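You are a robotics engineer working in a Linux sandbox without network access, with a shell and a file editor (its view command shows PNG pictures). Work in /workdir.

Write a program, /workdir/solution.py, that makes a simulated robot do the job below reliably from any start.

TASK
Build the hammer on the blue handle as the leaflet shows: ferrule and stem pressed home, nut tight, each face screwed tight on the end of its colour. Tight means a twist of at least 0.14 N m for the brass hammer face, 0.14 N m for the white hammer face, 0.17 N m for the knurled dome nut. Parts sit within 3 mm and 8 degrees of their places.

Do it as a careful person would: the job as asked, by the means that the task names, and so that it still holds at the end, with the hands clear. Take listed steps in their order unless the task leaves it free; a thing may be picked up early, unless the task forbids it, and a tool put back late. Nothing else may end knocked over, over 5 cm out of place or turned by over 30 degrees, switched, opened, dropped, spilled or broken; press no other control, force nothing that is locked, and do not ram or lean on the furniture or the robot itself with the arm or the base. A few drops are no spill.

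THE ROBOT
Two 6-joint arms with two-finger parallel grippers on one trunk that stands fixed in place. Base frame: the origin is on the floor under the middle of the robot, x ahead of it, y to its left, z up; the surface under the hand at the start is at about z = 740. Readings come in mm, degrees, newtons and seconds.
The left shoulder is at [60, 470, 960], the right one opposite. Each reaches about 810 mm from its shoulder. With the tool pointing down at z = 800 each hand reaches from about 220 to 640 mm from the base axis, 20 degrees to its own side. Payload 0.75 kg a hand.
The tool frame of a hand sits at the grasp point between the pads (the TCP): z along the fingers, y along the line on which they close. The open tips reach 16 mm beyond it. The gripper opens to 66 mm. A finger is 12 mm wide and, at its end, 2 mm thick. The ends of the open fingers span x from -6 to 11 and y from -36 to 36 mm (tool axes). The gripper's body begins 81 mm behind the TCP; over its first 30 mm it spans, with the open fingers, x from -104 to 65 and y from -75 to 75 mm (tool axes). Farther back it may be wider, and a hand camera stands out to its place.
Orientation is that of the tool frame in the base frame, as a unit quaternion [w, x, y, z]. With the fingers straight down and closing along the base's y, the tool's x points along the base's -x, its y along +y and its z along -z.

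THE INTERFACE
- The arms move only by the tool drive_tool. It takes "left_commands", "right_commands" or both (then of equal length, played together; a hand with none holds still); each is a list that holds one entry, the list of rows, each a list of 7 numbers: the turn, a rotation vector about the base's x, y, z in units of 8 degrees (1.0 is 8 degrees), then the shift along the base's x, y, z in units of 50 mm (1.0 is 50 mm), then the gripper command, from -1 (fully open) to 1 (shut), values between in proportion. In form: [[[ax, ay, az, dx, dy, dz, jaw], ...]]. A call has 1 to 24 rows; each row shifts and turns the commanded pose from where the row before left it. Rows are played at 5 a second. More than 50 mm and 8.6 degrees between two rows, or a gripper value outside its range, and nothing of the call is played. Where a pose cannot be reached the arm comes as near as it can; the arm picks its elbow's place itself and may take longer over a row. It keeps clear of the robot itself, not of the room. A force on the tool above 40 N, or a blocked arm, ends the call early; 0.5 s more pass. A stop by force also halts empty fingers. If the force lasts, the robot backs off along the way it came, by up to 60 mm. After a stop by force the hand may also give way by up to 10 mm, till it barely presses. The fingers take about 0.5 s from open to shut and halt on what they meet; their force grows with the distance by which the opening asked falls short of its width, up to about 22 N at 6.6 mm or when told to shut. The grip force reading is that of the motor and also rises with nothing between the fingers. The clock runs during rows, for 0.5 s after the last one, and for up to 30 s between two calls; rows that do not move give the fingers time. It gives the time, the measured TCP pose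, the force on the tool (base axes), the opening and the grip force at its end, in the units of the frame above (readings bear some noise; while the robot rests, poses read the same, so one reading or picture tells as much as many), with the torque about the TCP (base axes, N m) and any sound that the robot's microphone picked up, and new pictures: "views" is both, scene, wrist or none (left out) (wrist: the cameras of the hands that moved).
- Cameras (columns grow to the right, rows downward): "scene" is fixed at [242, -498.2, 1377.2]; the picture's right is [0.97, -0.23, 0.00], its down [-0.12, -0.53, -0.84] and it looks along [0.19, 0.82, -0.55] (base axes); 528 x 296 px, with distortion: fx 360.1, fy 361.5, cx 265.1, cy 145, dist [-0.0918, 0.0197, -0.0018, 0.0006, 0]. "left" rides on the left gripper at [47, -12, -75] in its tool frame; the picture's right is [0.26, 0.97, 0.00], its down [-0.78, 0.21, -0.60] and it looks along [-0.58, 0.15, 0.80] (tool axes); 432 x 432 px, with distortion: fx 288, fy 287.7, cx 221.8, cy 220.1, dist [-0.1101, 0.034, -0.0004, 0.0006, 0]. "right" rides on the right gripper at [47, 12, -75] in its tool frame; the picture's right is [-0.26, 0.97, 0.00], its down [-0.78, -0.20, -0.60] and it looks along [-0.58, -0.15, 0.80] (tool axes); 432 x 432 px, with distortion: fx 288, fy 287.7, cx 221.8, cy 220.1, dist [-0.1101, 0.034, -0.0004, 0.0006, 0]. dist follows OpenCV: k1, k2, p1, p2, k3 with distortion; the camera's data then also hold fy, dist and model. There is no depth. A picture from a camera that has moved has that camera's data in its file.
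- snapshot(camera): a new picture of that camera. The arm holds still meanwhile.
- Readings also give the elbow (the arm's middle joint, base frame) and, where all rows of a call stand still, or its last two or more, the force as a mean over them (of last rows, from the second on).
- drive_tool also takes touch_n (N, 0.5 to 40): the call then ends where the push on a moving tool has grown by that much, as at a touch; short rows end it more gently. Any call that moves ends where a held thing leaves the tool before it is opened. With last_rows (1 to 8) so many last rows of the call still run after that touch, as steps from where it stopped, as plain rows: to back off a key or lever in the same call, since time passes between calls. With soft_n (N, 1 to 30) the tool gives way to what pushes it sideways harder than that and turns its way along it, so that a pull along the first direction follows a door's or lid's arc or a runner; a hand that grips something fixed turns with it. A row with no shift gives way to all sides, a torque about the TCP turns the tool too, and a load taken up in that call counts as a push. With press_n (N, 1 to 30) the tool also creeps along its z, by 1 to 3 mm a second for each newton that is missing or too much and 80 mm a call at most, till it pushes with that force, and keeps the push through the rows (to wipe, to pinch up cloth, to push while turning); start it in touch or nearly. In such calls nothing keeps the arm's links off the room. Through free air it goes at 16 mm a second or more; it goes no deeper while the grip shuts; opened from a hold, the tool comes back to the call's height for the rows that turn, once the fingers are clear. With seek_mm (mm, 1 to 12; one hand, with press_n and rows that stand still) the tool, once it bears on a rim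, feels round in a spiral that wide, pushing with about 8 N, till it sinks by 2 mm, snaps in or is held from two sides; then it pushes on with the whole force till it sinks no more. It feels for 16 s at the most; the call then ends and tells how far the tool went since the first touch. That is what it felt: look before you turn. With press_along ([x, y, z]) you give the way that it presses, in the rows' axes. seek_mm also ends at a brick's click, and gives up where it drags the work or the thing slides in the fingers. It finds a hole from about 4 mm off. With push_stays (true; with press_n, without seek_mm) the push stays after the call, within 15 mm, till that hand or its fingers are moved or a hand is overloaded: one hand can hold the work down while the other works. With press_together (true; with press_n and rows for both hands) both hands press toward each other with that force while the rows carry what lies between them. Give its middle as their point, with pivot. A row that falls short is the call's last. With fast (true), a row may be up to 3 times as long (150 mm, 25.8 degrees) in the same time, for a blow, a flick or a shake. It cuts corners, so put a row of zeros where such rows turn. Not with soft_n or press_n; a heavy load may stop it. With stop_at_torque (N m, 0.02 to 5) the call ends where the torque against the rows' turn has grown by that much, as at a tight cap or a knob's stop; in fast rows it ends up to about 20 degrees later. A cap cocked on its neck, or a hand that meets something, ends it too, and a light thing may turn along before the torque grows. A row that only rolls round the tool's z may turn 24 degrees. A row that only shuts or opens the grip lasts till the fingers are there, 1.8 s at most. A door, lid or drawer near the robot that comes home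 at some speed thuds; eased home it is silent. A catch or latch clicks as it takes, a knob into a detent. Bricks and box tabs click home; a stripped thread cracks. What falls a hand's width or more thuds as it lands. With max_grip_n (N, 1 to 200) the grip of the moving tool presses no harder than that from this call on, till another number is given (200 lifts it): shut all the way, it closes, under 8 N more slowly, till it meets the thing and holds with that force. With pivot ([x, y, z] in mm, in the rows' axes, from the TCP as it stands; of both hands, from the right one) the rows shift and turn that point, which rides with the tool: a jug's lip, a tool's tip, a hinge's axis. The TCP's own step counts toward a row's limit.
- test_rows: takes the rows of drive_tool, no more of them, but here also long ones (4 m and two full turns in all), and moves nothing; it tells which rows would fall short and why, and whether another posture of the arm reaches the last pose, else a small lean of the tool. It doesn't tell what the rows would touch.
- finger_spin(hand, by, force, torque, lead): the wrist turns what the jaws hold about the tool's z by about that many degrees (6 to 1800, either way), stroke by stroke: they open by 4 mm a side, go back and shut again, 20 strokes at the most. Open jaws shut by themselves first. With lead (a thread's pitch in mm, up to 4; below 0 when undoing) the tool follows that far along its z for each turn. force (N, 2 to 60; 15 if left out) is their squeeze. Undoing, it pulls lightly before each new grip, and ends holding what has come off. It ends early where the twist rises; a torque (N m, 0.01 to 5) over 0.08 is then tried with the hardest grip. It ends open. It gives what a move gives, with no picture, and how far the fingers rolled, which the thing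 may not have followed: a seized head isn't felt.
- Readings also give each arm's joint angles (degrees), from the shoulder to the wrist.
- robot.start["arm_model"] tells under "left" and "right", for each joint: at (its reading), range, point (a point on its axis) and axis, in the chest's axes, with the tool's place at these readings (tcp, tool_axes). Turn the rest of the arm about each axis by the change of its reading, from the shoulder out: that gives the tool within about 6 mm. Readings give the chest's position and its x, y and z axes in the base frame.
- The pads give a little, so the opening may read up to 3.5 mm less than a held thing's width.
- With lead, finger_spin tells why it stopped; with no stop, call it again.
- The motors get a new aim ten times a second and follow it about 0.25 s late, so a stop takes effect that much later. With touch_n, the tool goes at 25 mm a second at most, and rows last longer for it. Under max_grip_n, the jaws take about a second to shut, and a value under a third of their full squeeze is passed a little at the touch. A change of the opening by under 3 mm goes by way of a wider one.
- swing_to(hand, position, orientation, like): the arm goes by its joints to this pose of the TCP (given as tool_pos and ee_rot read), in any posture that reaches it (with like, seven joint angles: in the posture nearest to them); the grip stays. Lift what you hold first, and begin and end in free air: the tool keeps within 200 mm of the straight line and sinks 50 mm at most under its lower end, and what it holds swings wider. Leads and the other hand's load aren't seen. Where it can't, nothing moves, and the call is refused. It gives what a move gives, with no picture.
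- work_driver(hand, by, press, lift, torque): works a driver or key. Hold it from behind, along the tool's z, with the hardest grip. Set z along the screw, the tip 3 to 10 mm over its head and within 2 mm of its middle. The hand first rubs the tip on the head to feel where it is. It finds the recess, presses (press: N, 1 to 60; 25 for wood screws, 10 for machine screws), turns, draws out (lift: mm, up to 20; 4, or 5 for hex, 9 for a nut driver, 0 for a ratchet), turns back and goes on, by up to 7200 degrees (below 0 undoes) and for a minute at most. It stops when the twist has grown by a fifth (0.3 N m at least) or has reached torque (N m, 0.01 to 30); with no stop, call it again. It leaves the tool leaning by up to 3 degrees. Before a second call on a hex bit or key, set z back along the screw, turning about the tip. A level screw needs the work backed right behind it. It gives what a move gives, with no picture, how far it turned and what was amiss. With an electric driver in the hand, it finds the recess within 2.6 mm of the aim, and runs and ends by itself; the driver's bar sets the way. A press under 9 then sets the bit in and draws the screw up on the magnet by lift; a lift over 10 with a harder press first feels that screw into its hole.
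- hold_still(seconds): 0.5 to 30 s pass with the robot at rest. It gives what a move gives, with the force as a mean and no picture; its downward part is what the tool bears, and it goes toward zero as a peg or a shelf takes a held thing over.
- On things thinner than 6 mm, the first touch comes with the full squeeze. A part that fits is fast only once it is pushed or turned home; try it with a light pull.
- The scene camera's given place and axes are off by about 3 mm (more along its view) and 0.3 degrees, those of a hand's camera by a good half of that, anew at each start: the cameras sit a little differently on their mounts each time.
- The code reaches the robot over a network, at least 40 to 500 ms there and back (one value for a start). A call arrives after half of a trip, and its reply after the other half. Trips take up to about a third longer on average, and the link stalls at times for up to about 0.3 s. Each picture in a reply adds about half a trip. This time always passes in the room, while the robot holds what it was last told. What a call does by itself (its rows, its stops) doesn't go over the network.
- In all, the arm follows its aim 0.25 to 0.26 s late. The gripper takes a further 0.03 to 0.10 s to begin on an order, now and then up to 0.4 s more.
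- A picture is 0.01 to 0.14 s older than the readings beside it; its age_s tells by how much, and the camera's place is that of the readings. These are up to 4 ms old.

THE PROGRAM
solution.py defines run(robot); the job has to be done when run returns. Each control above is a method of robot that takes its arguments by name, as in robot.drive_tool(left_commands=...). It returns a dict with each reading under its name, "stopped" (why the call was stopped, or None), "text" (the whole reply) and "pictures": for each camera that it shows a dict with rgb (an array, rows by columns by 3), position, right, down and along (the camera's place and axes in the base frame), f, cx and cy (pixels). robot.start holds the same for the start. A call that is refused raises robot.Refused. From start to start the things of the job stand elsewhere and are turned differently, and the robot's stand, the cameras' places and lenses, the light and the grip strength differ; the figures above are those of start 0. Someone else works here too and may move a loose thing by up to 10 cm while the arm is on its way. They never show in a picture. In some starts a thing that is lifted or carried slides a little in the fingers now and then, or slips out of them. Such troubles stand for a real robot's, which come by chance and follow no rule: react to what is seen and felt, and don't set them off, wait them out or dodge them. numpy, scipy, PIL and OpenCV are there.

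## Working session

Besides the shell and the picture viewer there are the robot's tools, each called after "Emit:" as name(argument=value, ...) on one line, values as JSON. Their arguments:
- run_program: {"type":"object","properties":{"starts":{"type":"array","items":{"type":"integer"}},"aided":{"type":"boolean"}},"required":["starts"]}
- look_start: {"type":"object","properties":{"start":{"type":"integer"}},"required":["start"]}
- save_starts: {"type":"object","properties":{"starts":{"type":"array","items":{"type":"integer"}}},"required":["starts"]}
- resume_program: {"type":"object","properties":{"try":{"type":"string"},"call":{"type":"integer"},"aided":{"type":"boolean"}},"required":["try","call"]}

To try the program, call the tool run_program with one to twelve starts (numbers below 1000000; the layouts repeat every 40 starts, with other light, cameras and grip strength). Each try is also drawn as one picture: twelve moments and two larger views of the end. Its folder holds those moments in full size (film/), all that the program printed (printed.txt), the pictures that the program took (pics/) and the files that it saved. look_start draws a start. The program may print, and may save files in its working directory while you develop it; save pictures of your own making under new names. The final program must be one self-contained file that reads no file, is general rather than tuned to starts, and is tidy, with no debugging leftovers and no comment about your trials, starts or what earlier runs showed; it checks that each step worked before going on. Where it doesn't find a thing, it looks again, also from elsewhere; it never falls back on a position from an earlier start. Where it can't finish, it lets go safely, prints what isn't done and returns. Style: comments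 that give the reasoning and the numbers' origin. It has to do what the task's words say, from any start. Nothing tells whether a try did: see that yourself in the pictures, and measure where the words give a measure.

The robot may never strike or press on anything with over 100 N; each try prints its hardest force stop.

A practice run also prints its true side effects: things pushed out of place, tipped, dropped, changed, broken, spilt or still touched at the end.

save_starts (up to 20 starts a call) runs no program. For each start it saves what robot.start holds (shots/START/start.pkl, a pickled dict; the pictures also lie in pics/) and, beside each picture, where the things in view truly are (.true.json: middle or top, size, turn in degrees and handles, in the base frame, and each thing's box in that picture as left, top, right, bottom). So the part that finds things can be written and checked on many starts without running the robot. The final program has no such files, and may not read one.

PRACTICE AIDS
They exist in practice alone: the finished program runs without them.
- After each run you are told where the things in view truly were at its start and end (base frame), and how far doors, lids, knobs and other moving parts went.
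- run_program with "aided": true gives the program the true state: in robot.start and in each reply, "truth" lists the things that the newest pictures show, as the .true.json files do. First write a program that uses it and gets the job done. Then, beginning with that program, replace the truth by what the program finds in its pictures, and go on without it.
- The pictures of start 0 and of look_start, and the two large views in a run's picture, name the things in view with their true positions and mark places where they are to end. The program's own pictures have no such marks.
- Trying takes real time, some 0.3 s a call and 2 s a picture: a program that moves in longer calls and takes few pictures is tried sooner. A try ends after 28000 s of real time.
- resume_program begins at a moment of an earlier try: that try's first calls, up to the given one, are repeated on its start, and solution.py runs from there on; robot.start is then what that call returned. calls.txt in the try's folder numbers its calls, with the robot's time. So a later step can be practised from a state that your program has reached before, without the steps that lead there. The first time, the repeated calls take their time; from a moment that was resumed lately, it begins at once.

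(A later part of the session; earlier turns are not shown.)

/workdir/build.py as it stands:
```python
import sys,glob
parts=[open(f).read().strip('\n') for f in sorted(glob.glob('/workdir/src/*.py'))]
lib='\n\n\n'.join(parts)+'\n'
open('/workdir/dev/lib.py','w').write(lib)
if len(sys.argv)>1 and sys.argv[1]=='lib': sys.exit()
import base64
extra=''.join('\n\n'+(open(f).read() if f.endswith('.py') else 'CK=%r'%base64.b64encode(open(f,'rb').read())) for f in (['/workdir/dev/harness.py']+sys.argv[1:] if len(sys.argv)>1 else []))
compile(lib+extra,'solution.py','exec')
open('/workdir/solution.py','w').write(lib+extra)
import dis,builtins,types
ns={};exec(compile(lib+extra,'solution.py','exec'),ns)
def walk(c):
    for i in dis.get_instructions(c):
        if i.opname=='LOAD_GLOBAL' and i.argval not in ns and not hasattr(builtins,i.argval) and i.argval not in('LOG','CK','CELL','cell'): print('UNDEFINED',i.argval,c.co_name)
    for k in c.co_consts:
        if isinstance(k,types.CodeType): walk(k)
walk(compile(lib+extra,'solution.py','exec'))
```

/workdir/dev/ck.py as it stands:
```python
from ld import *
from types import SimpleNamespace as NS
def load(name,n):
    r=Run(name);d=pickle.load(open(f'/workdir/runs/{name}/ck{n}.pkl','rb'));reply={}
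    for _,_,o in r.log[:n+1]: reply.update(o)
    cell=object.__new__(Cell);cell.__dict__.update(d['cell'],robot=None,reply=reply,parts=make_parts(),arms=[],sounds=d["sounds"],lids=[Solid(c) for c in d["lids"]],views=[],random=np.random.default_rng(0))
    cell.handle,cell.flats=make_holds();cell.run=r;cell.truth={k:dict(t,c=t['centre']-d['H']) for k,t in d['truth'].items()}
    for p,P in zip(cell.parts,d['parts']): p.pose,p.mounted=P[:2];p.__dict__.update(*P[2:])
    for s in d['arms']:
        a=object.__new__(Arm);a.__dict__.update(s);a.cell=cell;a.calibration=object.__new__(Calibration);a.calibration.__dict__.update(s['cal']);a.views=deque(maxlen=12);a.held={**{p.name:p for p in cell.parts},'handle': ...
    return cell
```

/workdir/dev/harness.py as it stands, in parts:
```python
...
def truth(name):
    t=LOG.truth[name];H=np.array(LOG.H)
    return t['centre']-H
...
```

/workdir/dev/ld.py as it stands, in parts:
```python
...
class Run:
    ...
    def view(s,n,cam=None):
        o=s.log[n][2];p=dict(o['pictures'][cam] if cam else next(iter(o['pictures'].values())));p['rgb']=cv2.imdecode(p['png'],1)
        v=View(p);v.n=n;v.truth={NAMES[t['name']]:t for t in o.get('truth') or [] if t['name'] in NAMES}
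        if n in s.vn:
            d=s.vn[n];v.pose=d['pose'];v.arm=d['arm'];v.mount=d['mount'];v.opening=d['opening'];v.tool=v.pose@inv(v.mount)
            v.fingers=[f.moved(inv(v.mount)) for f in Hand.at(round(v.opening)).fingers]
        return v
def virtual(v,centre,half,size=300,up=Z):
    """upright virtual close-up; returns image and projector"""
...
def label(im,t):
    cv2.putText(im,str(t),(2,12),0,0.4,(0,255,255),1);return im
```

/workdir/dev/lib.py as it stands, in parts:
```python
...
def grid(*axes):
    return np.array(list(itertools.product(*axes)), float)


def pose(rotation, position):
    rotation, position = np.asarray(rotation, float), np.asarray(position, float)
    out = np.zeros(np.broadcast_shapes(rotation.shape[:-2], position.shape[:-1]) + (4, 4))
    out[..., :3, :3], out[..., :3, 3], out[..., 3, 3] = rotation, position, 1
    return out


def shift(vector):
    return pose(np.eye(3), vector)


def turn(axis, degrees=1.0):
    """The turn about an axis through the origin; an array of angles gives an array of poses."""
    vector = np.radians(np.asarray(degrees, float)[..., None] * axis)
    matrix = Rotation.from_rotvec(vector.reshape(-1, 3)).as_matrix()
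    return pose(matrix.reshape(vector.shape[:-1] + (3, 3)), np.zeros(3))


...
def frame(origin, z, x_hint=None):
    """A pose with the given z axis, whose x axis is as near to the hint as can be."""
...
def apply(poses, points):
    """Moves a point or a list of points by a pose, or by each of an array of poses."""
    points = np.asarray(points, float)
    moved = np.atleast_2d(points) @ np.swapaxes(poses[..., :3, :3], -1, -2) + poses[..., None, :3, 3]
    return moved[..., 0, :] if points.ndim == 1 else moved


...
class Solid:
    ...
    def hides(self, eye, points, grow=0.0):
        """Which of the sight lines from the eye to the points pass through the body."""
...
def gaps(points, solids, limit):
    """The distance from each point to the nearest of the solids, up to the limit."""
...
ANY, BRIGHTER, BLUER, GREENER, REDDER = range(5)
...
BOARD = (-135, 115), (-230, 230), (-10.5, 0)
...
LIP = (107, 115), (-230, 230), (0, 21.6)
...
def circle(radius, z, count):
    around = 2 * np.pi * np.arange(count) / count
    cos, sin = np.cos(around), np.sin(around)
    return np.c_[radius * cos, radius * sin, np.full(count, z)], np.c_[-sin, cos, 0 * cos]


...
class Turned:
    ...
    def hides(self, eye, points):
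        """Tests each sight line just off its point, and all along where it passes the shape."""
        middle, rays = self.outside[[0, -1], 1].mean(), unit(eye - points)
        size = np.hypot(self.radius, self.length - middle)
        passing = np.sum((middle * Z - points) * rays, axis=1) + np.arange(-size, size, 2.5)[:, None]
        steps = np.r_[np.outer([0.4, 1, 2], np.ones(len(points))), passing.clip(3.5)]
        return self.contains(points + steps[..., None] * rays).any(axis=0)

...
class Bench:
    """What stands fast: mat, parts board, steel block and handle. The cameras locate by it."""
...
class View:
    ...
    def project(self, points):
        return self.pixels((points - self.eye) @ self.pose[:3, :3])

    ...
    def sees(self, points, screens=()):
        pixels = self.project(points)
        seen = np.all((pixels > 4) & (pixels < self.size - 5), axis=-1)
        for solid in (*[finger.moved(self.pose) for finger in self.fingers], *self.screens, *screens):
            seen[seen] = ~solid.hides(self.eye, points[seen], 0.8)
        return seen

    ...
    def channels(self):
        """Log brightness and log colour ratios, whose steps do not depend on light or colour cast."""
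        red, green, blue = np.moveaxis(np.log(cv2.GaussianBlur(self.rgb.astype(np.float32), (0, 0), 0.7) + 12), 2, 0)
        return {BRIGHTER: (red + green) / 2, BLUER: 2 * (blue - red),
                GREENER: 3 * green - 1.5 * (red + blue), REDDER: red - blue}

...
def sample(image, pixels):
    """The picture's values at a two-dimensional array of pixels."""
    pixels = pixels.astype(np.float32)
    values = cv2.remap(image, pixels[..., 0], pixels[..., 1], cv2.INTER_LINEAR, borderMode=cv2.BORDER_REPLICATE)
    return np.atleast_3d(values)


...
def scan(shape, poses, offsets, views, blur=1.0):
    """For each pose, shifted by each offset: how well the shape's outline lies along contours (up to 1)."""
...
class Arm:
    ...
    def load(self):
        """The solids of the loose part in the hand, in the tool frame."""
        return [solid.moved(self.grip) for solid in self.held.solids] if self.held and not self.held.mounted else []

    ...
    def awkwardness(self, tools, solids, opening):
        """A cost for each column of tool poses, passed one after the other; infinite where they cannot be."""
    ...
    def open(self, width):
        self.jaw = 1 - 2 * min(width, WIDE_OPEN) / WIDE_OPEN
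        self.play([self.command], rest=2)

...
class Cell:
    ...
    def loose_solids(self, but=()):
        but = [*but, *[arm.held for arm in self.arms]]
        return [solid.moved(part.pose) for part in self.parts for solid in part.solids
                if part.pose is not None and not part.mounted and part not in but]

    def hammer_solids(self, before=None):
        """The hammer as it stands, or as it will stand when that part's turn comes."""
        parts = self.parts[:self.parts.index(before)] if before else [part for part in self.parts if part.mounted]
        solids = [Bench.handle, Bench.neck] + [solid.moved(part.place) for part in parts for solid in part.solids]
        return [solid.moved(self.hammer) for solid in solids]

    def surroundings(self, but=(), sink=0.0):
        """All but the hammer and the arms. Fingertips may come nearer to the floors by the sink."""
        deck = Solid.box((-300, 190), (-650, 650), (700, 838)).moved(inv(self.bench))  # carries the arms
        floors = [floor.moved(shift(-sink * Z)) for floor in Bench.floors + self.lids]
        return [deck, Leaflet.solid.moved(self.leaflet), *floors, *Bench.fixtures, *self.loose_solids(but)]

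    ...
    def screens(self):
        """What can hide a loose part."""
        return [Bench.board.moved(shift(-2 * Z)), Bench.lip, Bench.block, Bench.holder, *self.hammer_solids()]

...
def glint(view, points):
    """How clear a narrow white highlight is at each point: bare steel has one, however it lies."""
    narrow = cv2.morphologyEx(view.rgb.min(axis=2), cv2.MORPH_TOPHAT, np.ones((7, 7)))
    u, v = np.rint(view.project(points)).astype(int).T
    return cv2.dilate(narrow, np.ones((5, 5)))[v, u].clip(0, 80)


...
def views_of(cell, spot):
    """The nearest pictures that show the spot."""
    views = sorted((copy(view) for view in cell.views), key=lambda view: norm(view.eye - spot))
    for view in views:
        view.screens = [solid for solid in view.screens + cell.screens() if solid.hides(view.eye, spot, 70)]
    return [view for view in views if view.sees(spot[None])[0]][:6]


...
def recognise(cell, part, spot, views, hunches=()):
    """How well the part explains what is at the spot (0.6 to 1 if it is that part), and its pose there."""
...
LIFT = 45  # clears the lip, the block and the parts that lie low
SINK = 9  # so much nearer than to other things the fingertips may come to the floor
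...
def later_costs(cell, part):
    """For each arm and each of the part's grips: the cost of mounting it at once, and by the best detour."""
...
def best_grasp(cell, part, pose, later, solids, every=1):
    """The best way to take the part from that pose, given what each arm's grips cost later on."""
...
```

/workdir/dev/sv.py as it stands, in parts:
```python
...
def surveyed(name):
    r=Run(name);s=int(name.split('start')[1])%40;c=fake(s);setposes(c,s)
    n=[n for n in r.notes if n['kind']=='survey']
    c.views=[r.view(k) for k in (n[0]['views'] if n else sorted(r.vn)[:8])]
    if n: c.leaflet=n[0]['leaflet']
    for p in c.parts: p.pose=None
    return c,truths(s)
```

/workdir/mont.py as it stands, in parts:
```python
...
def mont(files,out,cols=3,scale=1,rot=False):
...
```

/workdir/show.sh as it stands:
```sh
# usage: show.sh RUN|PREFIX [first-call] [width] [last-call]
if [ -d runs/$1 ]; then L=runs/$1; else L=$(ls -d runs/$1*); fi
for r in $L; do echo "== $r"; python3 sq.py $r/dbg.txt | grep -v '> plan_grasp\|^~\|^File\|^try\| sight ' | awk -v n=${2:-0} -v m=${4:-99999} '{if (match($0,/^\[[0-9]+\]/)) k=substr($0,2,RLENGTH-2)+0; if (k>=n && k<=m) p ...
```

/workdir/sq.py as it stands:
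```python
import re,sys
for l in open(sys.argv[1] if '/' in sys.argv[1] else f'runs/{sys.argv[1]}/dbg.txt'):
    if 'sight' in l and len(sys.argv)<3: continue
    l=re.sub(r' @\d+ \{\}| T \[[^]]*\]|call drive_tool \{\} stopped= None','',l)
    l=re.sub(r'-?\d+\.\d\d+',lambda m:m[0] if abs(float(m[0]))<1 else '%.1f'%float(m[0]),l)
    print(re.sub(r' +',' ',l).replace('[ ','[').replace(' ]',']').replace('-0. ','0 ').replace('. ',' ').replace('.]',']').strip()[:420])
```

View /workdir/v/a.png

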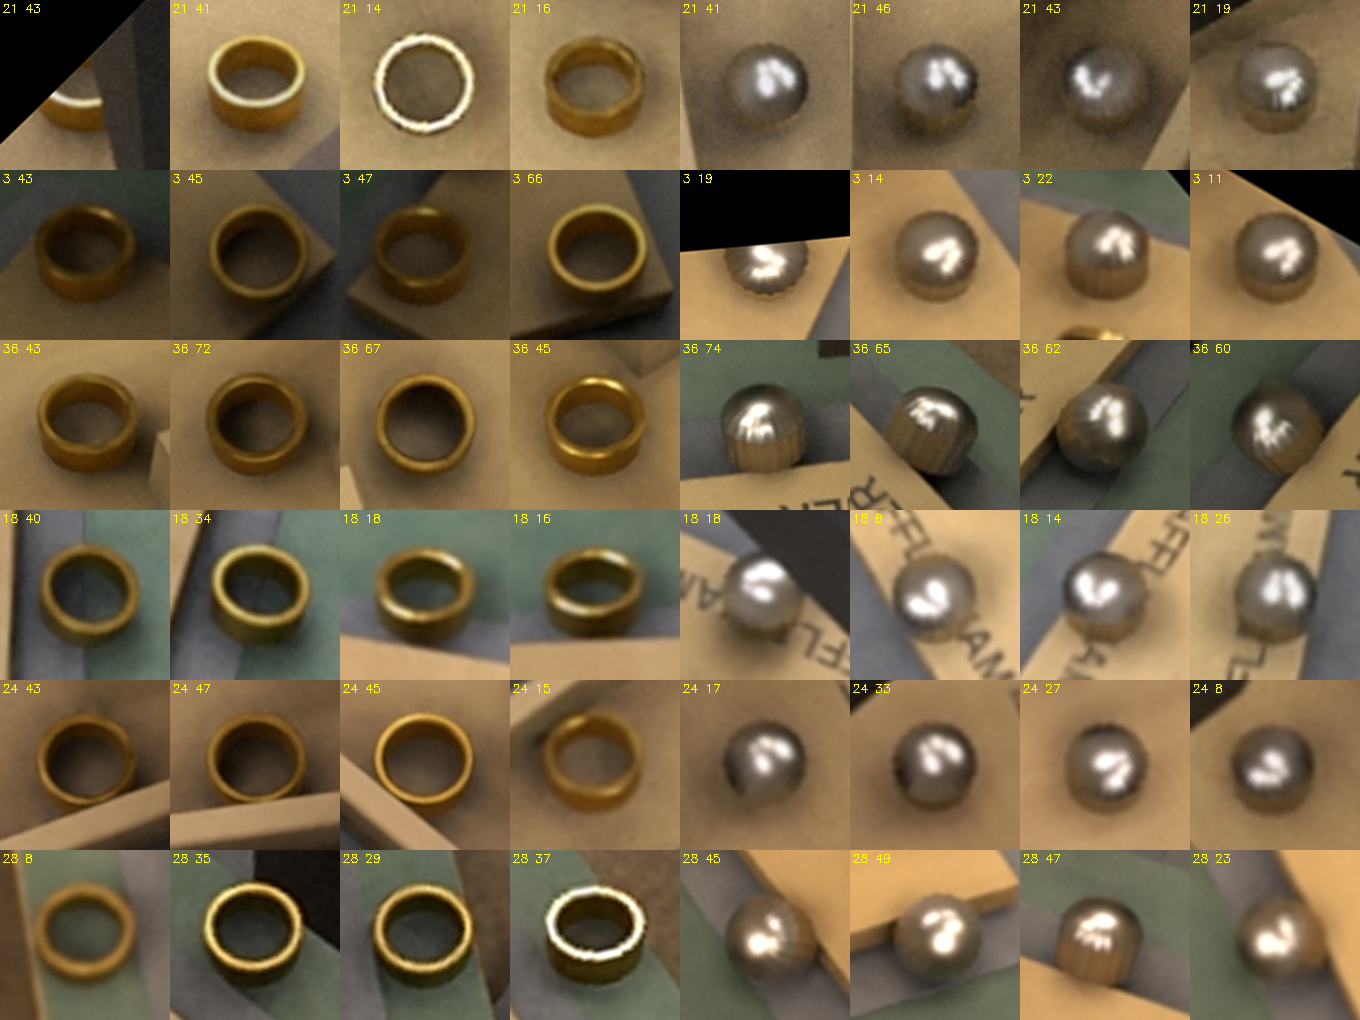

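```bash
cd /workdir && sed -n 140,252p src/b_shapes.py | grep -n -A3 -i "^FERRULE\|^NUT\|^STEM\|^SHANK\|^SLEEVE\|^BRASS_FACE\|^WHITE_FACE\|^HEAD\|^WHITE_END" | cut -c1-200
python3 build.py lib
cat > dev/w2.py <<'EOF'
import sys; sys.path.insert(0,'/workdir/dev')
from dev.sv import *
import time,lib
def job(name):
    c,t=surveyed(name);out=[]
    c.views=c.views[:14]
    for q in c.parts:
        if q.name in('stem','head'): continue
        spot=t[q.name]['c']+np.array([1,-1,1.]);views=views_of(c,spot)
        for p in c.parts:
            if p.name in('stem','head'): continue
            s,at=recognise(c,p,spot,views)
            out.append((name,q.name,p.name,s,at,[v.n for v in views]))
    print(name,flush=True);return out
if __name__=='__main__':
    import multiprocessing as mp;cv2.setNumThreads(1)
    M=sum(mp.Pool(2).map(job,NEW+['049_start%d'%k for k in (3,21,36,18,24,28,29,16,25)],1),[]);pickle.dump(M,open('/tmp/C.pkl','wb'))
EOF
OMP_NUM_THREADS=1 timeout 570 python3 dev/w2.py | wc -l
```

```text
13:FERRULE = Turned([(13.6, 0), (13.9, 0.3), (13.95, 10.8), (13.1, 11.6)],
14-                 [(11.5, 0), (10.9, 0.7), (10.95, 10.7, 1), (11.7, 11.6)], BLUER)
15:STEM = Turned([(6.3, 0), (7, 0.7), (7, 29.9), (13.5, 29.91), (13.5, 33.1, 1), (4.87, 33.11), (4.87, 90), (3.9, 90.5),
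16-               (3.9, 103), (3, 104, 1)])
17:SHANK = Turned([(4.87, 0), (4.87, 30)])
18:SLEEVE = Turned([(11.6, 0, 1), (11.6, 2.7), (8.5, 10), (8.5, 28), (10.6, 32), (10.6, 34, 1)],
19-                [(6, 0), (5.35, 0.8, 1), (5.35, 33.2, 1), (6, 34)])
20:NUT = Turned([(11.95, 0, 1), (11.95, 12, 1), (9.6, 15.3), (5, 17.5), (0, 18)],
21-             [(4.2, 0), (3.4, 0.8, 1), (3.4, 13), (0, 13.01)])
22-# The head has its white end toward +y, and a thinner stud there than on its brass end.
23-BARREL = [(12.7, -11), (12.7, -3.8, 1), (12.7, 0, 1)]
24:WHITE_END, BRASS_END = (frame((0, 24 * side, 13), side * Y) for side in (1, -1))
25:HEAD = Group([(Drilled(((-13.9, 13.9), (-12.95, 12.95), (0.1, 25.9)), 5.2), np.eye(4)),
26-              (Turned(BARREL + [(2.9, 0.01), (2.9, 5.5), (2.3, 6), (2.3, 7.5)]), WHITE_END),
27-              (Turned(BARREL + [(3.9, 0.01), (3.9, 5), (3.2, 5.5), (3.2, 7.8)]), BRASS_END)], 14, 26)
28-FACE_BORE = [(4.15, 0), (3.3, 0.9, 1), (3.3, 9), (0, 9.01)]
29:BRASS_FACE = Turned([(13.55, 0), (13.9, 0.55, 1), (14, 15.3), (12.45, 17.3, 1)], FACE_BORE, BLUER)
30:WHITE_FACE = Turned([(13.55, 0), (13.9, 0.55, 1), (13.9, 15.3), (13.3, 16.7), (11.5, 17.3)], FACE_BORE)
31-LID = Turned([(26, 0), (26, 14, 1)], channel=BLUER)  # two tin lids lie among the parts
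32-
33-
22
```

```bash
cd /workdir && cat > dev/w3.py <<'EOF'
import sys; sys.path.insert(0,'/workdir/dev')
from dev.sv import *
M=pickle.load(open('/tmp/C.pkl','rb'));cur=None;rows=[]
def surface(part,at,view):
    sh=part.shape;a=np.radians(np.arange(0,360,20))
    P=np.concatenate([np.c_[sh.stations[:,0]*np.cos(k),sh.stations[:,0]*np.sin(k),sh.stations[:,1]] for k in a])
    P=P[np.random.default_rng(0).random(len(P))<np.hypot(P[:,0],P[:,1])/sh.radius]
    P=apply(at,P[~sh.hides(apply(inv(at),view.eye),P)]);return P[view.sees(P)]
for name,q,p,s,at,vs in M:
    if cur!=name:
        cur=name;c,t=surveyed(name);V={v.n:v for v in c.views}
        bp=grid(np.arange(-120,100,15),np.arange(-220,220,15),[0]);B={}
        for v in c.views[:14]:
            k=v.sees(bp,c.screens());B[v.n]=np.median(sample(v.channels[REDDER],v.project(bp[k])[None])) if k.any() else np.nan
        print(name,'board',np.round([np.nanmedian([B[v.n] for v in c.views[:14] if v.arm==a]) for a in('left','right')],2),end=' | ')
    part=[x for x in c.parts if x.name==p][0];views=[V[n] for n in vs]
    W=[];Wn=[];G=[]
    for v in views:
        P=surface(part,at,v)
        if len(P)<10: continue
        w=sample(v.channels[REDDER],v.project(P)[None]).ravel();W+=list(w);Wn+=list(w-B[v.n]);G.append(np.max(glint(v,P)))
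    rows.append((name,q,p,s,*np.percentile(W,[25,50,75]),*np.nanpercentile(Wn,[25,50,75]),np.median(G),scan(part.shape,[at],np.zeros((1,3)),views).max()))
pickle.dump(rows,open('/tmp/rows.pkl','wb'));print()
N=['ferrule','sleeve','nut','brass face','white face']
for p in N:
    for q in N:
        R=np.array([r[3:] for r in rows if r[1]==q and r[2]==p and (r[3]>.45 or p==q)])
        if len(R): print('%-5s on %-5s n%2d'%(p[:5],q[:5],len(R)),' | '.join('%s %.2f %.2f %.2f'%(k,*np.percentile(R[:,i],[0,50,100])) for i,k in ((0,'s'),(1,'w25'),(2,'w50'),(3,'w75'),(5,'n50'),(8,'scan'))))
EOF
python3 dev/w3.py
```

```text
045_start18 board [0.48 0.48] | 046_start1 board [0.57 0.62] | 046_start8 board [0.46 0.52] | 046_start10 board [0.69 0.68] | 046_start15 board [0.41 0.4 ] | 046_start16 board [0.62 0.64] | 046_start25 board [0.64 0.62] | 046_start28 board [0.59 0.7 ] | 046_start29 board [0.53 0.49] | 046_start36 board [0.59 0.63] | 046_start39 board [0.58 0.61] | 046_start24 board [0.57 0.55] | 046_start34 board [0.45 0.46] | 049_start3 board [0.56 0.64] | 049_start21 board [0.47 0.5 ] | 049_start36 board [0.59 0.62] | 049_start18 board [0.48 0.48] | 049_start24 board [0.58 0.55] | 049_start28 board [0.6 0.7] | 049_start29 board [0.53 0.49] | 049_start16 board [0.62 0.64] | 049_start25 board [0.66 0.62] | 
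ferru on ferru n22 s 0.55 0.77 0.86 | w25 0.46 0.67 0.86 | w50 0.65 0.82 1.06 | w75 0.85 1.01 1.35 | n50 0.13 0.27 0.48 | scan 0.31 0.41 0.44
ferru on sleev n 5 s 0.45 0.46 0.56 | w25 0.60 0.69 0.91 | w50 0.66 0.92 1.21 | w75 1.04 1.19 1.44 | n50 0.02 0.33 0.62 | scan 0.18 0.22 0.27
ferru on nut   n 2 s 0.46 0.46 0.47 | w25 0.44 0.48 0.53 | w50 0.48 0.55 0.62 | w75 0.55 0.61 0.67 | n50 -0.01 -0.01 -0.00 | scan 0.25 0.28 0.31
ferru on brass n18 s 0.46 0.58 0.67 | w25 0.52 0.88 1.09 | w50 0.72 1.04 1.17 | w75 0.95 1.15 1.29 | n50 0.24 0.47 0.52 | scan 0.23 0.35 0.39
sleev on ferru n 4 s 0.52 0.54 0.61 | w25 0.45 0.46 0.55 | w50 0.51 0.62 0.67 | w75 0.78 0.89 0.90 | n50 0.01 0.06 0.14 | scan 0.17 0.18 0.20
sleev on sleev n22 s 0.67 0.87 0.90 | w25 0.43 0.90 1.11 | w50 0.55 1.11 1.28 | w75 0.87 1.37 1.53 | n50 0.04 0.56 0.64 | scan 0.19 0.44 0.49
sleev on brass n12 s 0.45 0.48 0.57 | w25 0.19 0.75 1.08 | w50 0.75 1.02 1.21 | w75 0.99 1.12 1.26 | n50 0.26 0.47 0.53 | scan 0.14 0.20 0.32
nut   on ferru n18 s 0.46 0.62 0.84 | w25 0.12 0.54 0.79 | w50 0.55 0.75 0.96 | w75 0.80 0.93 1.19 | n50 0.03 0.19 0.43 | scan 0.19 0.35 0.45
nut   on sleev n 2 s 0.53 0.55 0.57 | w25 0.39 0.39 0.39 | w50 0.51 0.51 0.52 | w75 0.87 0.95 1.03 | n50 0.01 0.06 0.12 | scan 0.23 0.25 0.28
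nut   on nut   n22 s 0.64 0.85 0.93 | w25 0.05 0.25 0.52 | w50 0.12 0.37 0.64 | w75 0.24 0.49 0.70 | n50 -0.43 -0.10 -0.03 | scan 0.24 0.37 0.48
nut   on brass n 3 s 0.56 0.57 0.70 | w25 0.26 0.36 0.39 | w50 0.62 0.73 0.79 | w75 0.88 0.96 1.02 | n50 0.23 0.24 0.34 | scan 0.20 0.34 0.40
nut   on white n22 s 0.47 0.59 0.75 | w25 -0.01 0.10 0.22 | w50 -0.00 0.13 0.24 | w75 0.02 0.17 0.27 | n50 -0.51 -0.45 -0.40 | scan 0.23 0.34 0.50
brass on ferru n21 s 0.46 0.58 0.73 | w25 0.15 0.50 0.76 | w50 0.39 0.65 0.89 | w75 0.62 0.84 1.10 | n50 -0.18 0.12 0.32 | scan 0.24 0.38 0.42
brass on sleev n 3 s 0.47 0.49 0.49 | w25 0.69 0.71 0.90 | w50 0.98 1.03 1.13 | w75 1.29 1.31 1.31 | n50 0.39 0.50 0.55 | scan 0.21 0.26 0.28
brass on nut   n 1 s 0.47 0.47 0.47 | w25 0.58 0.58 0.58 | w50 0.61 0.61 0.61 | w75 0.63 0.63 0.63 | n50 -0.02 -0.02 -0.02 | scan 0.38 0.38 0.38
brass on brass n22 s 0.72 0.82 0.90 | w25 0.31 0.80 0.95 | w50 0.62 0.98 1.08 | w75 0.85 1.20 1.58 | n50 0.15 0.37 0.53 | scan 0.35 0.46 0.53
white on ferru n15 s 0.45 0.51 0.68 | w25 0.03 0.29 0.56 | w50 0.38 0.54 0.68 | w75 0.58 0.77 0.90 | n50 -0.27 0.04 0.20 | scan 0.18 0.24 0.41
white on sleev n 2 s 0.47 0.48 0.50 | w25 0.36 0.47 0.57 | w50 0.44 0.53 0.62 | w75 0.74 0.75 0.77 | n50 -0.08 -0.03 0.01 | scan 0.14 0.21 0.29
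white on nut   n22 s 0.47 0.55 0.71 | w25 0.01 0.33 0.65 | w50 0.10 0.41 0.66 | w75 0.21 0.52 0.69 | n50 -0.47 -0.03 0.00 | scan 0.15 0.30 0.45
white on brass n 5 s 0.52 0.61 0.74 | w25 0.31 0.61 0.73 | w50 0.61 0.79 0.87 | w75 0.86 1.02 1.16 | n50 0.22 0.34 0.39 | scan 0.37 0.46 0.51
white on white n22 s 0.71 0.88 0.94 | w25 -0.00 0.12 0.23 | w50 0.06 0.18 0.25 | w75 0.11 0.27 0.40 | n50 -0.47 -0.41 -0.34 | scan 0.38 0.47 0.56
```

```bash
cd /workdir && cat > dev/w4.py <<'EOF'
import sys; sys.path.insert(0,'/workdir/dev')
from dev.sv import *
M=pickle.load(open('/tmp/C.pkl','rb'));cur=None;rows=[]
def surface(sh,at,view):
    P=np.concatenate([circle(r,z,int(r)+1)[0] for r,z in sh.stations])
    P=apply(at,P[~sh.hides(apply(inv(at),view.eye),P)]);return P[view.sees(P)]
for name,q,p,s,at,vs in M:
    if cur!=name:
        cur=name;c,t=surveyed(name);V={v.n:v for v in c.views}
        bp=grid(np.arange(-120,100,15),np.arange(-220,220,15),[0])
        B=np.median(np.concatenate([sample(v.channels[REDDER],v.project(bp[v.sees(bp,c.screens())])[None]).ravel() for v in c.views[:14] if v.sees(bp,c.screens()).any()]))
    part=[x for x in c.parts if x.name==p][0];views=[V[n] for n in vs]
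    W=[];C=[];D=[]
    for v in views:
        P=surface(part.shape,at,v)
        if len(P)<10: continue
        w=sample(v.channels[REDDER],v.project(P)[None]).ravel();W.append(np.percentile(w,75)-B)
        b=sample(v.channels[BRIGHTER],v.project(P)[None]).ravel();C.append(np.percentile(b,98)-np.percentile(b,70));D.append(np.percentile(b,60)-np.percentile(v.channels[BRIGHTER][::4,::4],90))
    rows.append((name,q,p,s,np.median(W),np.median(C),np.median(D)))
N=['ferrule','sleeve','nut','brass face','white face']
for p in N:
    for q in N:
        R=np.array([r[3:] for r in rows if r[1]==q and r[2]==p and (r[3]>.45 or p==q)])
        if len(R): print('%-5s on %-5s n%2d'%(p[:5],q[:5],len(R)),' | '.join('%s %.2f %.2f %.2f %.2f %.2f'%(k,*np.percentile(R[:,i],[0,10,50,90,100])) for i,k in ((1,'w'),(2,'contrast'),(3,'bright'))))
EOF
python3 dev/w4.py
```

```text
ferru on ferru n22 w 0.30 0.33 0.47 0.67 0.77 | contrast 0.21 0.22 0.33 0.51 0.55 | bright -0.89 -0.79 -0.59 -0.38 -0.36
ferru on sleev n 5 w 0.43 0.44 0.50 0.77 0.90 | contrast 0.12 0.14 0.18 0.26 0.30 | bright -0.60 -0.52 -0.38 -0.23 -0.18
ferru on nut   n 2 w 0.05 0.05 0.05 0.05 0.06 | contrast 0.22 0.23 0.24 0.26 0.27 | bright -0.57 -0.55 -0.49 -0.43 -0.42
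ferru on brass n18 w 0.39 0.49 0.56 0.65 0.87 | contrast 0.05 0.07 0.13 0.20 0.25 | bright -0.42 -0.36 -0.21 -0.09 0.10
sleev on ferru n 4 w 0.27 0.28 0.31 0.39 0.42 | contrast 0.14 0.15 0.22 0.30 0.31 | bright -0.62 -0.58 -0.47 -0.43 -0.43
sleev on sleev n22 w 0.41 0.51 0.78 0.88 0.92 | contrast 0.18 0.19 0.34 0.73 0.86 | bright -1.09 -0.90 -0.62 -0.56 -0.43
sleev on brass n12 w 0.31 0.50 0.52 0.57 0.67 | contrast 0.07 0.07 0.12 0.16 0.17 | bright -0.26 -0.22 -0.10 -0.01 0.06
nut   on ferru n18 w 0.16 0.31 0.38 0.56 0.69 | contrast 0.15 0.17 0.22 0.46 0.49 | bright -0.87 -0.80 -0.60 -0.37 -0.24
nut   on sleev n 2 w 0.39 0.43 0.59 0.74 0.78 | contrast 0.15 0.20 0.36 0.52 0.56 | bright -0.54 -0.52 -0.47 -0.41 -0.40
nut   on nut   n22 w -0.39 -0.32 0.00 0.05 0.08 | contrast 0.13 0.22 0.64 0.72 0.81 | bright -0.69 -0.66 -0.53 -0.43 -0.20
nut   on brass n 3 w 0.37 0.38 0.44 0.48 0.49 | contrast 0.07 0.07 0.08 0.41 0.49 | bright -0.43 -0.32 0.10 0.14 0.15
nut   on white n22 w -0.46 -0.45 -0.43 -0.39 -0.35 | contrast 0.00 0.00 0.02 0.07 0.09 | bright 0.10 0.20 0.25 0.30 0.32
brass on ferru n21 w 0.08 0.15 0.32 0.44 0.55 | contrast 0.16 0.16 0.21 0.43 0.47 | bright -0.90 -0.79 -0.50 -0.31 -0.23
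brass on sleev n 3 w 0.43 0.47 0.63 0.75 0.78 | contrast 0.19 0.19 0.19 0.21 0.21 | bright -0.56 -0.55 -0.51 -0.37 -0.34
brass on nut   n 1 w 0.02 0.02 0.02 0.02 0.02 | contrast 0.07 0.07 0.07 0.07 0.07 | bright -0.23 -0.23 -0.23 -0.23 -0.23
brass on brass n22 w 0.35 0.44 0.59 0.90 1.02 | contrast 0.15 0.19 0.24 0.39 0.48 | bright -0.81 -0.56 -0.45 -0.40 -0.35
white on ferru n15 w 0.03 0.06 0.28 0.34 0.48 | contrast 0.17 0.20 0.28 0.35 0.39 | bright -0.85 -0.76 -0.59 -0.37 -0.27
white on sleev n 2 w 0.16 0.18 0.27 0.35 0.37 | contrast 0.25 0.25 0.25 0.26 0.26 | bright -0.46 -0.44 -0.37 -0.31 -0.29
white on nut   n22 w -0.43 -0.37 -0.01 0.02 0.05 | contrast 0.07 0.11 0.19 0.43 0.85 | bright -0.76 -0.67 -0.39 -0.25 -0.10
white on brass n 5 w 0.42 0.44 0.48 0.63 0.71 | contrast 0.20 0.21 0.40 0.49 0.52 | bright -0.53 -0.50 -0.40 -0.36 -0.36
white on white n22 w -0.42 -0.41 -0.31 -0.26 -0.23 | contrast 0.02 0.02 0.05 0.08 0.31 | bright -0.15 0.09 0.13 0.17 0.21
```

```bash
cd /workdir && cat > dev/w4.py <<'EOF'
import sys; sys.path.insert(0,'/workdir/dev')
from dev.sv import *
M=pickle.load(open('/tmp/C.pkl','rb'));cur=None;rows=[]
BP=grid(range(-125,100,15),range(-220,221,15),[0])
def shade(views,channel,points):
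    steps=[]
    for view in views:
        seen=[some[view.sees(some)] for some in (BP,points)]
        if all(map(len,seen)): steps.append(np.diff([np.percentile(sample(view.channels[channel],view.project(some)[None]),75) for some in seen]))
    return np.median(steps or [0])
for name,q,p,s,at,vs in M:
    if cur!=name:
        cur=name;c,t=surveyed(name);V={v.n:v for v in c.views}
    part=[x for x in c.parts if x.name==p][0];views=[V[n] for n in vs]
    P=apply(at,np.concatenate([circle(r,z,int(r)+1)[0] for r,z in part.shape.stations]))
    rows.append((name,q,p,s,shade(views,REDDER,P),shade(views,BRIGHTER,P)))
N=['ferrule','sleeve','nut','brass face','white face']
for p in N:
    for q in N:
        R=np.array([r[3:] for r in rows if r[1]==q and r[2]==p and (r[3]>.45 or p==q)])
        if len(R): print('%-5s on %-5s n%2d'%(p[:5],q[:5],len(R)),' | '.join('%s %.2f %.2f %.2f %.2f %.2f'%(k,*np.percentile(R[:,i],[0,10,50,90,100])) for i,k in ((1,'w'),(2,'bright'))))
EOF
python3 dev/w4.py
```

```text
ferru on ferru n22 w 0.30 0.32 0.44 0.66 0.82 | bright -0.61 -0.58 -0.40 -0.22 0.03
ferru on sleev n 5 w 0.42 0.48 0.58 0.79 0.91 | bright -0.43 -0.33 -0.18 -0.11 -0.10
ferru on nut   n 2 w 0.01 0.01 0.02 0.04 0.04 | bright -0.43 -0.41 -0.34 -0.27 -0.25
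ferru on brass n18 w 0.38 0.46 0.53 0.67 0.90 | bright -0.27 -0.22 -0.09 0.08 0.19
sleev on ferru n 4 w 0.23 0.26 0.32 0.40 0.43 | bright -0.46 -0.42 -0.28 -0.16 -0.13
sleev on sleev n22 w 0.40 0.53 0.70 0.88 0.96 | bright -0.71 -0.60 -0.37 -0.04 0.02
sleev on brass n12 w 0.23 0.47 0.50 0.54 0.59 | bright -0.14 -0.08 0.02 0.20 0.26
nut   on ferru n18 w 0.14 0.28 0.35 0.49 0.62 | bright -0.73 -0.64 -0.46 -0.27 -0.09
nut   on sleev n 2 w 0.45 0.51 0.74 0.97 1.03 | bright -0.38 -0.37 -0.33 -0.28 -0.27
nut   on nut   n22 w -0.42 -0.37 -0.05 -0.01 -0.01 | bright -0.41 -0.32 -0.26 -0.09 0.10
nut   on brass n 3 w 0.31 0.33 0.40 0.51 0.54 | bright 0.14 0.15 0.19 0.25 0.26
nut   on white n22 w -0.50 -0.48 -0.45 -0.41 -0.39 | bright 0.25 0.26 0.33 0.38 0.38
brass on ferru n21 w 0.18 0.20 0.34 0.50 0.74 | bright -0.57 -0.56 -0.40 -0.25 -0.11
brass on sleev n 3 w 0.65 0.66 0.70 0.92 0.97 | bright -0.39 -0.37 -0.31 -0.09 -0.03
brass on nut   n 1 w -0.02 -0.02 -0.02 -0.02 -0.02 | bright -0.12 -0.12 -0.12 -0.12 -0.12
brass on brass n22 w 0.36 0.44 0.50 0.56 0.63 | bright -0.26 -0.16 -0.02 0.16 0.25
white on ferru n15 w 0.11 0.13 0.22 0.44 0.45 | bright -0.68 -0.58 -0.45 -0.25 -0.19
white on sleev n 2 w 0.41 0.44 0.56 0.68 0.71 | bright -0.16 -0.15 -0.15 -0.15 -0.15
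white on nut   n22 w -0.45 -0.39 -0.04 -0.01 -0.00 | bright -0.45 -0.37 -0.21 -0.12 0.06
white on brass n 5 w 0.36 0.38 0.45 0.53 0.54 | bright 0.01 0.05 0.13 0.22 0.26
white on white n22 w -0.45 -0.43 -0.38 -0.34 -0.32 | bright 0.23 0.26 0.32 0.37 0.38
```

```bash
cd /workdir && cat > dev/w5.py <<'EOF'
import sys; sys.path.insert(0,'/workdir/dev')
from ck import *
cell=load('049_start3',120);arm=cell.arms[1];part=arm.held
solids, direct = cell.surroundings([part], SINK) + cell.hammer_solids(part), later_costs(cell, part)[0]
print({a.name:direct[a].min() for a in direct},[(p.name,None if p.pose is None else p.pose[:3,3]) for p in cell.parts])
places = grid(np.arange(BOARD[0][0] + 30, LIP[0][0], 20), np.arange(BOARD[1][0] + 30, BOARD[1][1] - 29, 20), [0])
print(len(places));places = places[gaps(places + 8 * Z, Bench.fixtures + cell.loose_solids(), 60) > 45];print(len(places))
attitude = turn(X, 180) @ arm.grip;print(attitude)
axis = Z
attitude = frame(0 * Z, axis, np.cross(attitude[:3, 1], axis) + attitude[:3, 0]) @ shift(-part.middle)
attitude = shift(-apply(attitude, part.skin)[:, 2].min() * Z) @ attitude;print(attitude)
poses = (shift(places)[:, None] @ turn(Z, np.arange(0, 360, 30)) @ attitude).reshape(-1, 4, 4)
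tools = poses @ inv(arm.grip)
way = np.array([shift(LIFT * Z) @ tools, tools, tools @ shift(-part.approach * Z)])
costs = arm.awkwardness(way, solids, part.widest + 14);print(np.sort(costs)[[0,5,20,50,100,200]])
some=np.flatnonzero(costs < costs.min() + 1);print(np.unique(poses[some][:,:2,3],axis=0).T, cell.bench[:3,3])
print([round(best_grasp(cell, part, poses[k], direct, solids, 4).cost,1) for k in costs.argsort()[:400:10]])
EOF
python3 dev/w5.py; bash show.sh 049_start18 60 190 | grep -v "match\|plan_grasp" | head -90
```

```text
{'left': np.float64(0.3437463773882352), 'right': np.float64(inf)} [('ferrule', array([-116.68,  216.7 ,   -0.08])), ('stem', array([-69.33, 226.57,   0.84])), ('sleeve', array([-151.95, -103.8 ,   -0.88])), ('head', array([  41.83, -135.32,    9.54])), ('nut', array([  64.13, -210.3 ,    1.24])), ('brass face', array([-95.42, -48.97,   0.88])), ('white face', array([-17.79, -18.77, 195.99]))]
231
51
[[  0.5   -0.87   0.     1.63]
 [  0.87   0.5   -0.01   0.07]
 [  0.     0.     1.   -19.57]
 [  0.     0.     0.     1.  ]]
[[ 0.5  -0.87  0.    0.  ]
 [ 0.87  0.5   0.    0.  ]
 [ 0.    0.    1.    0.  ]
 [ 0.    0.    0.    1.  ]]
[0.16 0.16 0.16 0.17 0.18 0.23]
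[[-105. -105. -105. -105. -105.  -85.  -85.  -85.  -85.  -85.  -65.  -65.  -65.  -65.  -65.  -45.  -45.  -45.  -45.  -45.  -45.  -25.  -25.  -25.  -25.  -25.  -25.]
 [-200. -180. -160. -140. -120. -200. -180. -160. -140. -120. -200. -180. -160. -140. -120. -200. -180. -160. -140. -120. -100. -200. -180. -160. -140. -120. -100.]] [435.97  54.17 751.63]
[inf, inf, inf, inf, inf, inf, inf, inf, inf, inf, inf, inf, inf, inf, inf, inf, inf, inf, inf, inf, inf, inf, inf, inf, inf, inf, inf, inf, inf, inf, np.float64(0.8), np.float64(0.7), np.float64(0.7), np.float64(0.7), np.float64(0.7), np.float64(0.7), np.float64(0.7), np.float64(0.7), np.float64(0.7), np.float64(0.7)]
== runs/049_start18
[63] inhand left at [3.2 0.2 12.6] pitch 10.7 w 26.4 103 0.94 centre [-72.8 250.6 41.5] tilt 8.8 TRUTH ferrule [-72 250 41] tilt 9 yaw -78.0
[63] > bring left t 168
[65] inhand left at [3.3 0.21 12.6] pitch 10.6 w 26.4 107 0.91 centre [-3.3 0.33 175.2] tilt 0.8 TRUTH ferrule [-3 0 175] tilt 1 yaw 149.0
[66] hammer l 172 0.58 [0.01 0.04 0.04] [0 0.25 203.6] TRUTH head [42 -135 21] t
[68] > pass_ledge left t 177
[70] heard: snap
[70] > press_home left t 181
[76] hammer l 147 0.27 [-0.01 0.01 0.05] [-0.07 -0.39 203.4] TRUTH head [42 -135 21] t
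[76] gap ferrule 0.3 sup 0.75 ang 85 ferrule [0 0 147] tilt 0 yaw 149.0
[76] DONE ferrule
[76] checkpoint 76
[76] > locate stem t 191
[80] seen stem 179 0.85 [0.5 0.3 0.1]
[80] > take left stem t 200
[89] TROUBLE the stem is no longer in the left hand @ slide_on fetch pick glide follow play
[89] checkpoint 89
[91] > locate stem t 220
[107] > look_closely t 261
[145] > look_closely t 412
[152] TROUBLE the stem is nowhere to be seen @ slide_on fetch pick locate
[152] checkpoint 152
[152] > locate stem t 458
[195] TROUBLE the stem is nowhere to be seen @ slide_on fetch pick locate
[195] checkpoint 195
[195] > locate stem t 621
[228] > look_closely t 763
[240] seen stem 188 0.86 [0.5 0.2 0.1]
[240] > take left stem t 820
[250] inhand left at [3.5 0.02 9.9] pitch 89.9 w 8.7 132 0.87 centre [174.3 10.9 65.2] tilt 47.7 TRUTH stem [174 10 64] tilt 48 yaw -78.0
[250] > hand_over left t 835
[252] inhand left at [6.1 -0.04 10.6] pitch 89.4 w 8.7 133 0.87 centre [31.9 -124.4 137.0] tilt 36.1 TRUTH stem [33 -125 136] tilt 36 yaw -85.0
[255] > take right stem t 847
[263] inhand right at [2.9 -0.16 33.5] pitch 0.1 w 8.7 141 0.78 centre [32.9 -123.6 134.9] tilt 35.9 TRUTH stem [33 -123 134] tilt 36 yaw -84.0
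[263] > put_down right t 865
[265] inhand right at [2.8 -0.32 33.6] pitch 0.2 w 8.7 141 0.73 centre [-110.3 -61.0 91.8] tilt 0.7 TRUTH stem [-110 -60 91] tilt 1 yaw -57.0
[269] > locate stem t 879
[274] > take left stem t 891
[284] inhand left at [3.7 0.12 9.4] pitch 10.3 w 8.4 125 0.81 centre [-103.8 -56.6 91.2] tilt 0.9 TRUTH stem [-104 -57 91] tilt 1 yaw -58.0
[284] > bring left t 906
[286] inhand left at [3.6 0.15 9.5] pitch 10.5 w 8.4 127 0.83 centre [1.0 1.4 226.2] tilt 0.5 TRUTH stem [1 1 225] tilt 0 yaw -28.0
[287] hammer l 275 0.55 [-0.11 0 -0.03] [-0.46 0.3 203.5] TRUTH head [42 -135 21] t
[294] > pass_ledge left t 918
[297] heard: snap
[297] > press_home left t 924
[303] hammer l 311 0.41 [-0.16 0.18 0.07] [0.87 0.39 203.1] TRUTH head [42 -135 21] t
[303] gap stem 0.9 sup 0.74 ang 67 stem [0 0 175] tilt 0 yaw -28.0
[303] DONE stem
[303] checkpoint 303
[303] > locate sleeve t 936
[307] seen sleeve 139 0.90 [0 0 -0.7]
[307] seen head 108 0.78 [0 0.3 -0.8]
[307] > take right sleeve t 946
[316] inhand right at [4.1 -0.18 9.6] pitch 29.6 w 16.5 91 0.93 centre [80.8 -190.6 58.0] tilt 0.1 TRUTH sleeve [81 -190 57] tilt 0 yaw -93.0
[316] > bring right t 958
[318] inhand right at [4.4 -0.18 9.6] pitch 29.4 w 16.5 94 0.92 centre [-0.68 -0.42 267.7] tilt 0.4 TRUTH sleeve [0 -1 267] tilt 0 yaw -21.0
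[319] hammer r 113 0.85 [0.09 -0.16 0.08] [-0.83 -0.07 203.3] TRUTH head [42 -135 21] t
[324] > pass_ledge right t 970
[325] > pass_ledge right t 972
[332] > press_home right t 986
[338] hammer r 415 0.54 [0.03 -0.05 0.1] [-0.21 0.38 203.0] TRUTH head [42 -135 21] t
[338] gap sleeve 1.5 sup 0.77 ang 75 sleeve [0 0 174] tilt 0 yaw -21.0
[338] DONE sleeve
[338] checkpoint 338
[338] > locate head t 995
[341] seen head 244 0.87 [0 -0.7 -0.6]
[341] > take right head t 1002
[349] inhand right at [3.2 -0.07 8.4] pitch 39.4 w 27.9 229 0.71 centre [38.7 -138.2 61.4] tilt 1.1 TRUTH head [39 -137 60] tilt 89 yaw -106.0
[349] > bring right t 1014
[350] call drive_tool {} stopped= stopped in row 12 (right hand): the held thing left the tool; the commanded pose is now the measured one stopped in row 12 (right hand): the held thing left
[350] TROUBLE stopped in row 12 (right hand): the held thing left the tool; the commanded pose is now the measured one @ slide_on bring travel follow play
[350] checkpoint 350
[352] > locate head t 1020
[368] > look_closely t 1060
[374] TROUBLE neither hand can get at the head @ slide_on fetch pick
[374] checkpoint 374
[374] > locate head t 1085
[389] TROUBLE neither hand can get at the head @ slide_on fetch pick
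[389] checkpoint 389
[389] > locate head t 1120
[407] TROUBLE neither hand can get at the head @ slide_on fetch pick
[407] checkpoint 407
[407] > locate head t 1176
[424] TROUBLE neither hand can get at the head @ slide_on fetch pick
[424] checkpoint 424
[424] > locate head t 1229
[474] TROUBLE neither hand can get at the head @ slide_on fetch pick
[474] checkpoint 474
[474] > locate head t 1404
[489] > look_closely t 1458
```

```bash
cd /workdir && bash show.sh 049_start18 0 170 240 | grep  "stem\|plan_grasp" | head -40; bash show.sh 049_start18 352 170 | grep  "match\|plan_grasp" | head -12; cat > dev/w6.py <<'EOF'
import sys; sys.path.insert(0,'/workdir/dev')
from ck import *
r=Run('049_start18')
for n in range(80,92):
    k,a,o=r.log[n];print(n,k,o.get('left_gripper_width'),o.get('left_tool_pos'),o.get('left_ft_force'),o.get('heard'))
cell=load('049_start18',374);ims=[]
for n in (80,240,250):
    v=r.view(n);ims.append(label(v.rgb[...,::-1].copy(),n))
H=cell.truth['head'];print(H)
for n in (370,372,374):
  if n in r.vn:
    v=r.view(n);ims.append(label(virtual(v,H['c'],60,432)[0],n))
mont(ims,'v/a.png',3,1,0)
EOF
rm -f v/*; python3 dev/w6.py
```

```text
[47] match NEAR stem 0.52 [166 10 27] 4 e 4.4 t 49/54
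[53] match NEAR stem 0.72 [167 8 24] 4 e 1.4 t 53/54
[53] < plan_grasp 8.4 left pitch 90 open 28
[53] < plan_grasp 8.4 left pitch 90 open 28
[53] < plan_grasp 3.0 right pitch 30 open 41
[53] < plan_grasp 3.9 right pitch 10 open 41
[53] < plan_grasp 3.9 right pitch 10 open 46
[53] < plan_grasp 3.9 right pitch 10 open 46
[53] < plan_grasp 1.0 left pitch 10 open 42
[53] < plan_grasp 3.9 left pitch 0 open 42
[53] < plan_grasp 1.0 right pitch 0 open 46
[53] < plan_grasp 3.9 right pitch 0 open 46
[53] < plan_grasp 4.8 right pitch 180 open 46
[53] < plan_grasp 4.8 right pitch 180 open 46
[53] < plan_grasp 0.7 left pitch 10 open 46
[76] > locate stem t 191
[76] < plan_grasp 8.4 left pitch 90 open 28
[80] seen stem 179 0.85 [0.5 0.3 0.1]
[80] > take left stem t 200
[89] TROUBLE the stem is no longer in the left hand @ slide_on fetch pick glide follow play
[91] > locate stem t 220
[115] match NEAR stem 0.00 [-121 -5 48] 0 e 297.7 t 0/47
[152] match NEAR stem 0.23 [181 -10 11] 4 e 25.7 t 93/47
[152] TROUBLE the stem is nowhere to be seen @ slide_on fetch pick locate
[152] > locate stem t 458
[195] TROUBLE the stem is nowhere to be seen @ slide_on fetch pick locate
[195] > locate stem t 621
[228] match stem 0.69 [177 9 29] 6 e 1.8 t 46/47
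[236] match NEAR stem 0.68 [177 9 29] 4 e 1.6 t 46/47
[236] < plan_grasp 11.5 left pitch 90 open 28
[240] seen stem 188 0.86 [0.5 0.2 0.1]
[240] > take left stem t 820
[368] match head 0.75 [91 -90 15] 3 e 0.9 t 89/90
[374] match NEAR head 0.79 [91 -90 14] 4 e 0.5 t 88/90
[374] < plan_grasp none
[389] match head 0.76 [92 -90 14] 3 e 1.0 t 91/90
[389] < plan_grasp none
[407] match head 0.80 [92 -90 14] 3 e 0.7 t 91/90
[407] < plan_grasp none
[424] match head 0.79 [91 -90 15] 5 e 0.8 t 91/90
[424] < plan_grasp none
[474] match head 0.79 [92 -90 15] 6 e 1.1 t 89/90
[474] < plan_grasp none
[489] match head 0.76 [91 -90 15] 4 e 0.6 t 89/90
80 snapshot None None None None
81 drive_tool 27.9 [547.2, 82.6, 841.3] [-8.7, 6.1, 1.9] None
82 drive_tool 27.9 [587.9, 63.6, 786.6] [-10.6, 8.8, 3.7] None
83 drive_tool 27.9 [590.8, 63.0, 788.3] [7.4, -6.6, -2.7] None
84 drive_tool 27.9 [591.0, 63.0, 787.9] [6.8, -5.2, -1.4] None
85 drive_tool 27.9 [588.8, 64.3, 784.5] [7.0, -6.8, -1.9] None
86 drive_tool 27.9 [588.5, 64.7, 784.2] [2.9, -2.9, -1.2] None
87 drive_tool 27.9 [588.9, 64.2, 784.8] [1.9, -1.3, -1.6] None
88 drive_tool 8.4 [589.4, 63.6, 785.1] [6.0, -5.8, -0.1] None
89 drive_tool 0.0 [587.6, 64.7, 827.7] [2.6, -2.0, -5.2] None
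90 drive_tool 24.0 [588.0, 63.9, 828.9] [4.2, -5.0, -5.8] None
91 drive_tool 24.0 [534.2, 91.6, 902.5] [9.9, -7.0, -2.3] None
{'name': 'black hammer head', 'centre': [526.0, -35.0, 768.0], 'size': [26.0, 28.0, 64.0], 'yaw': 5.0, 'tilt': 90, 'foot_top_z': [754.0, 782.0], 'n': 374, 'c': array([ 91., -90.,  14.])}
```

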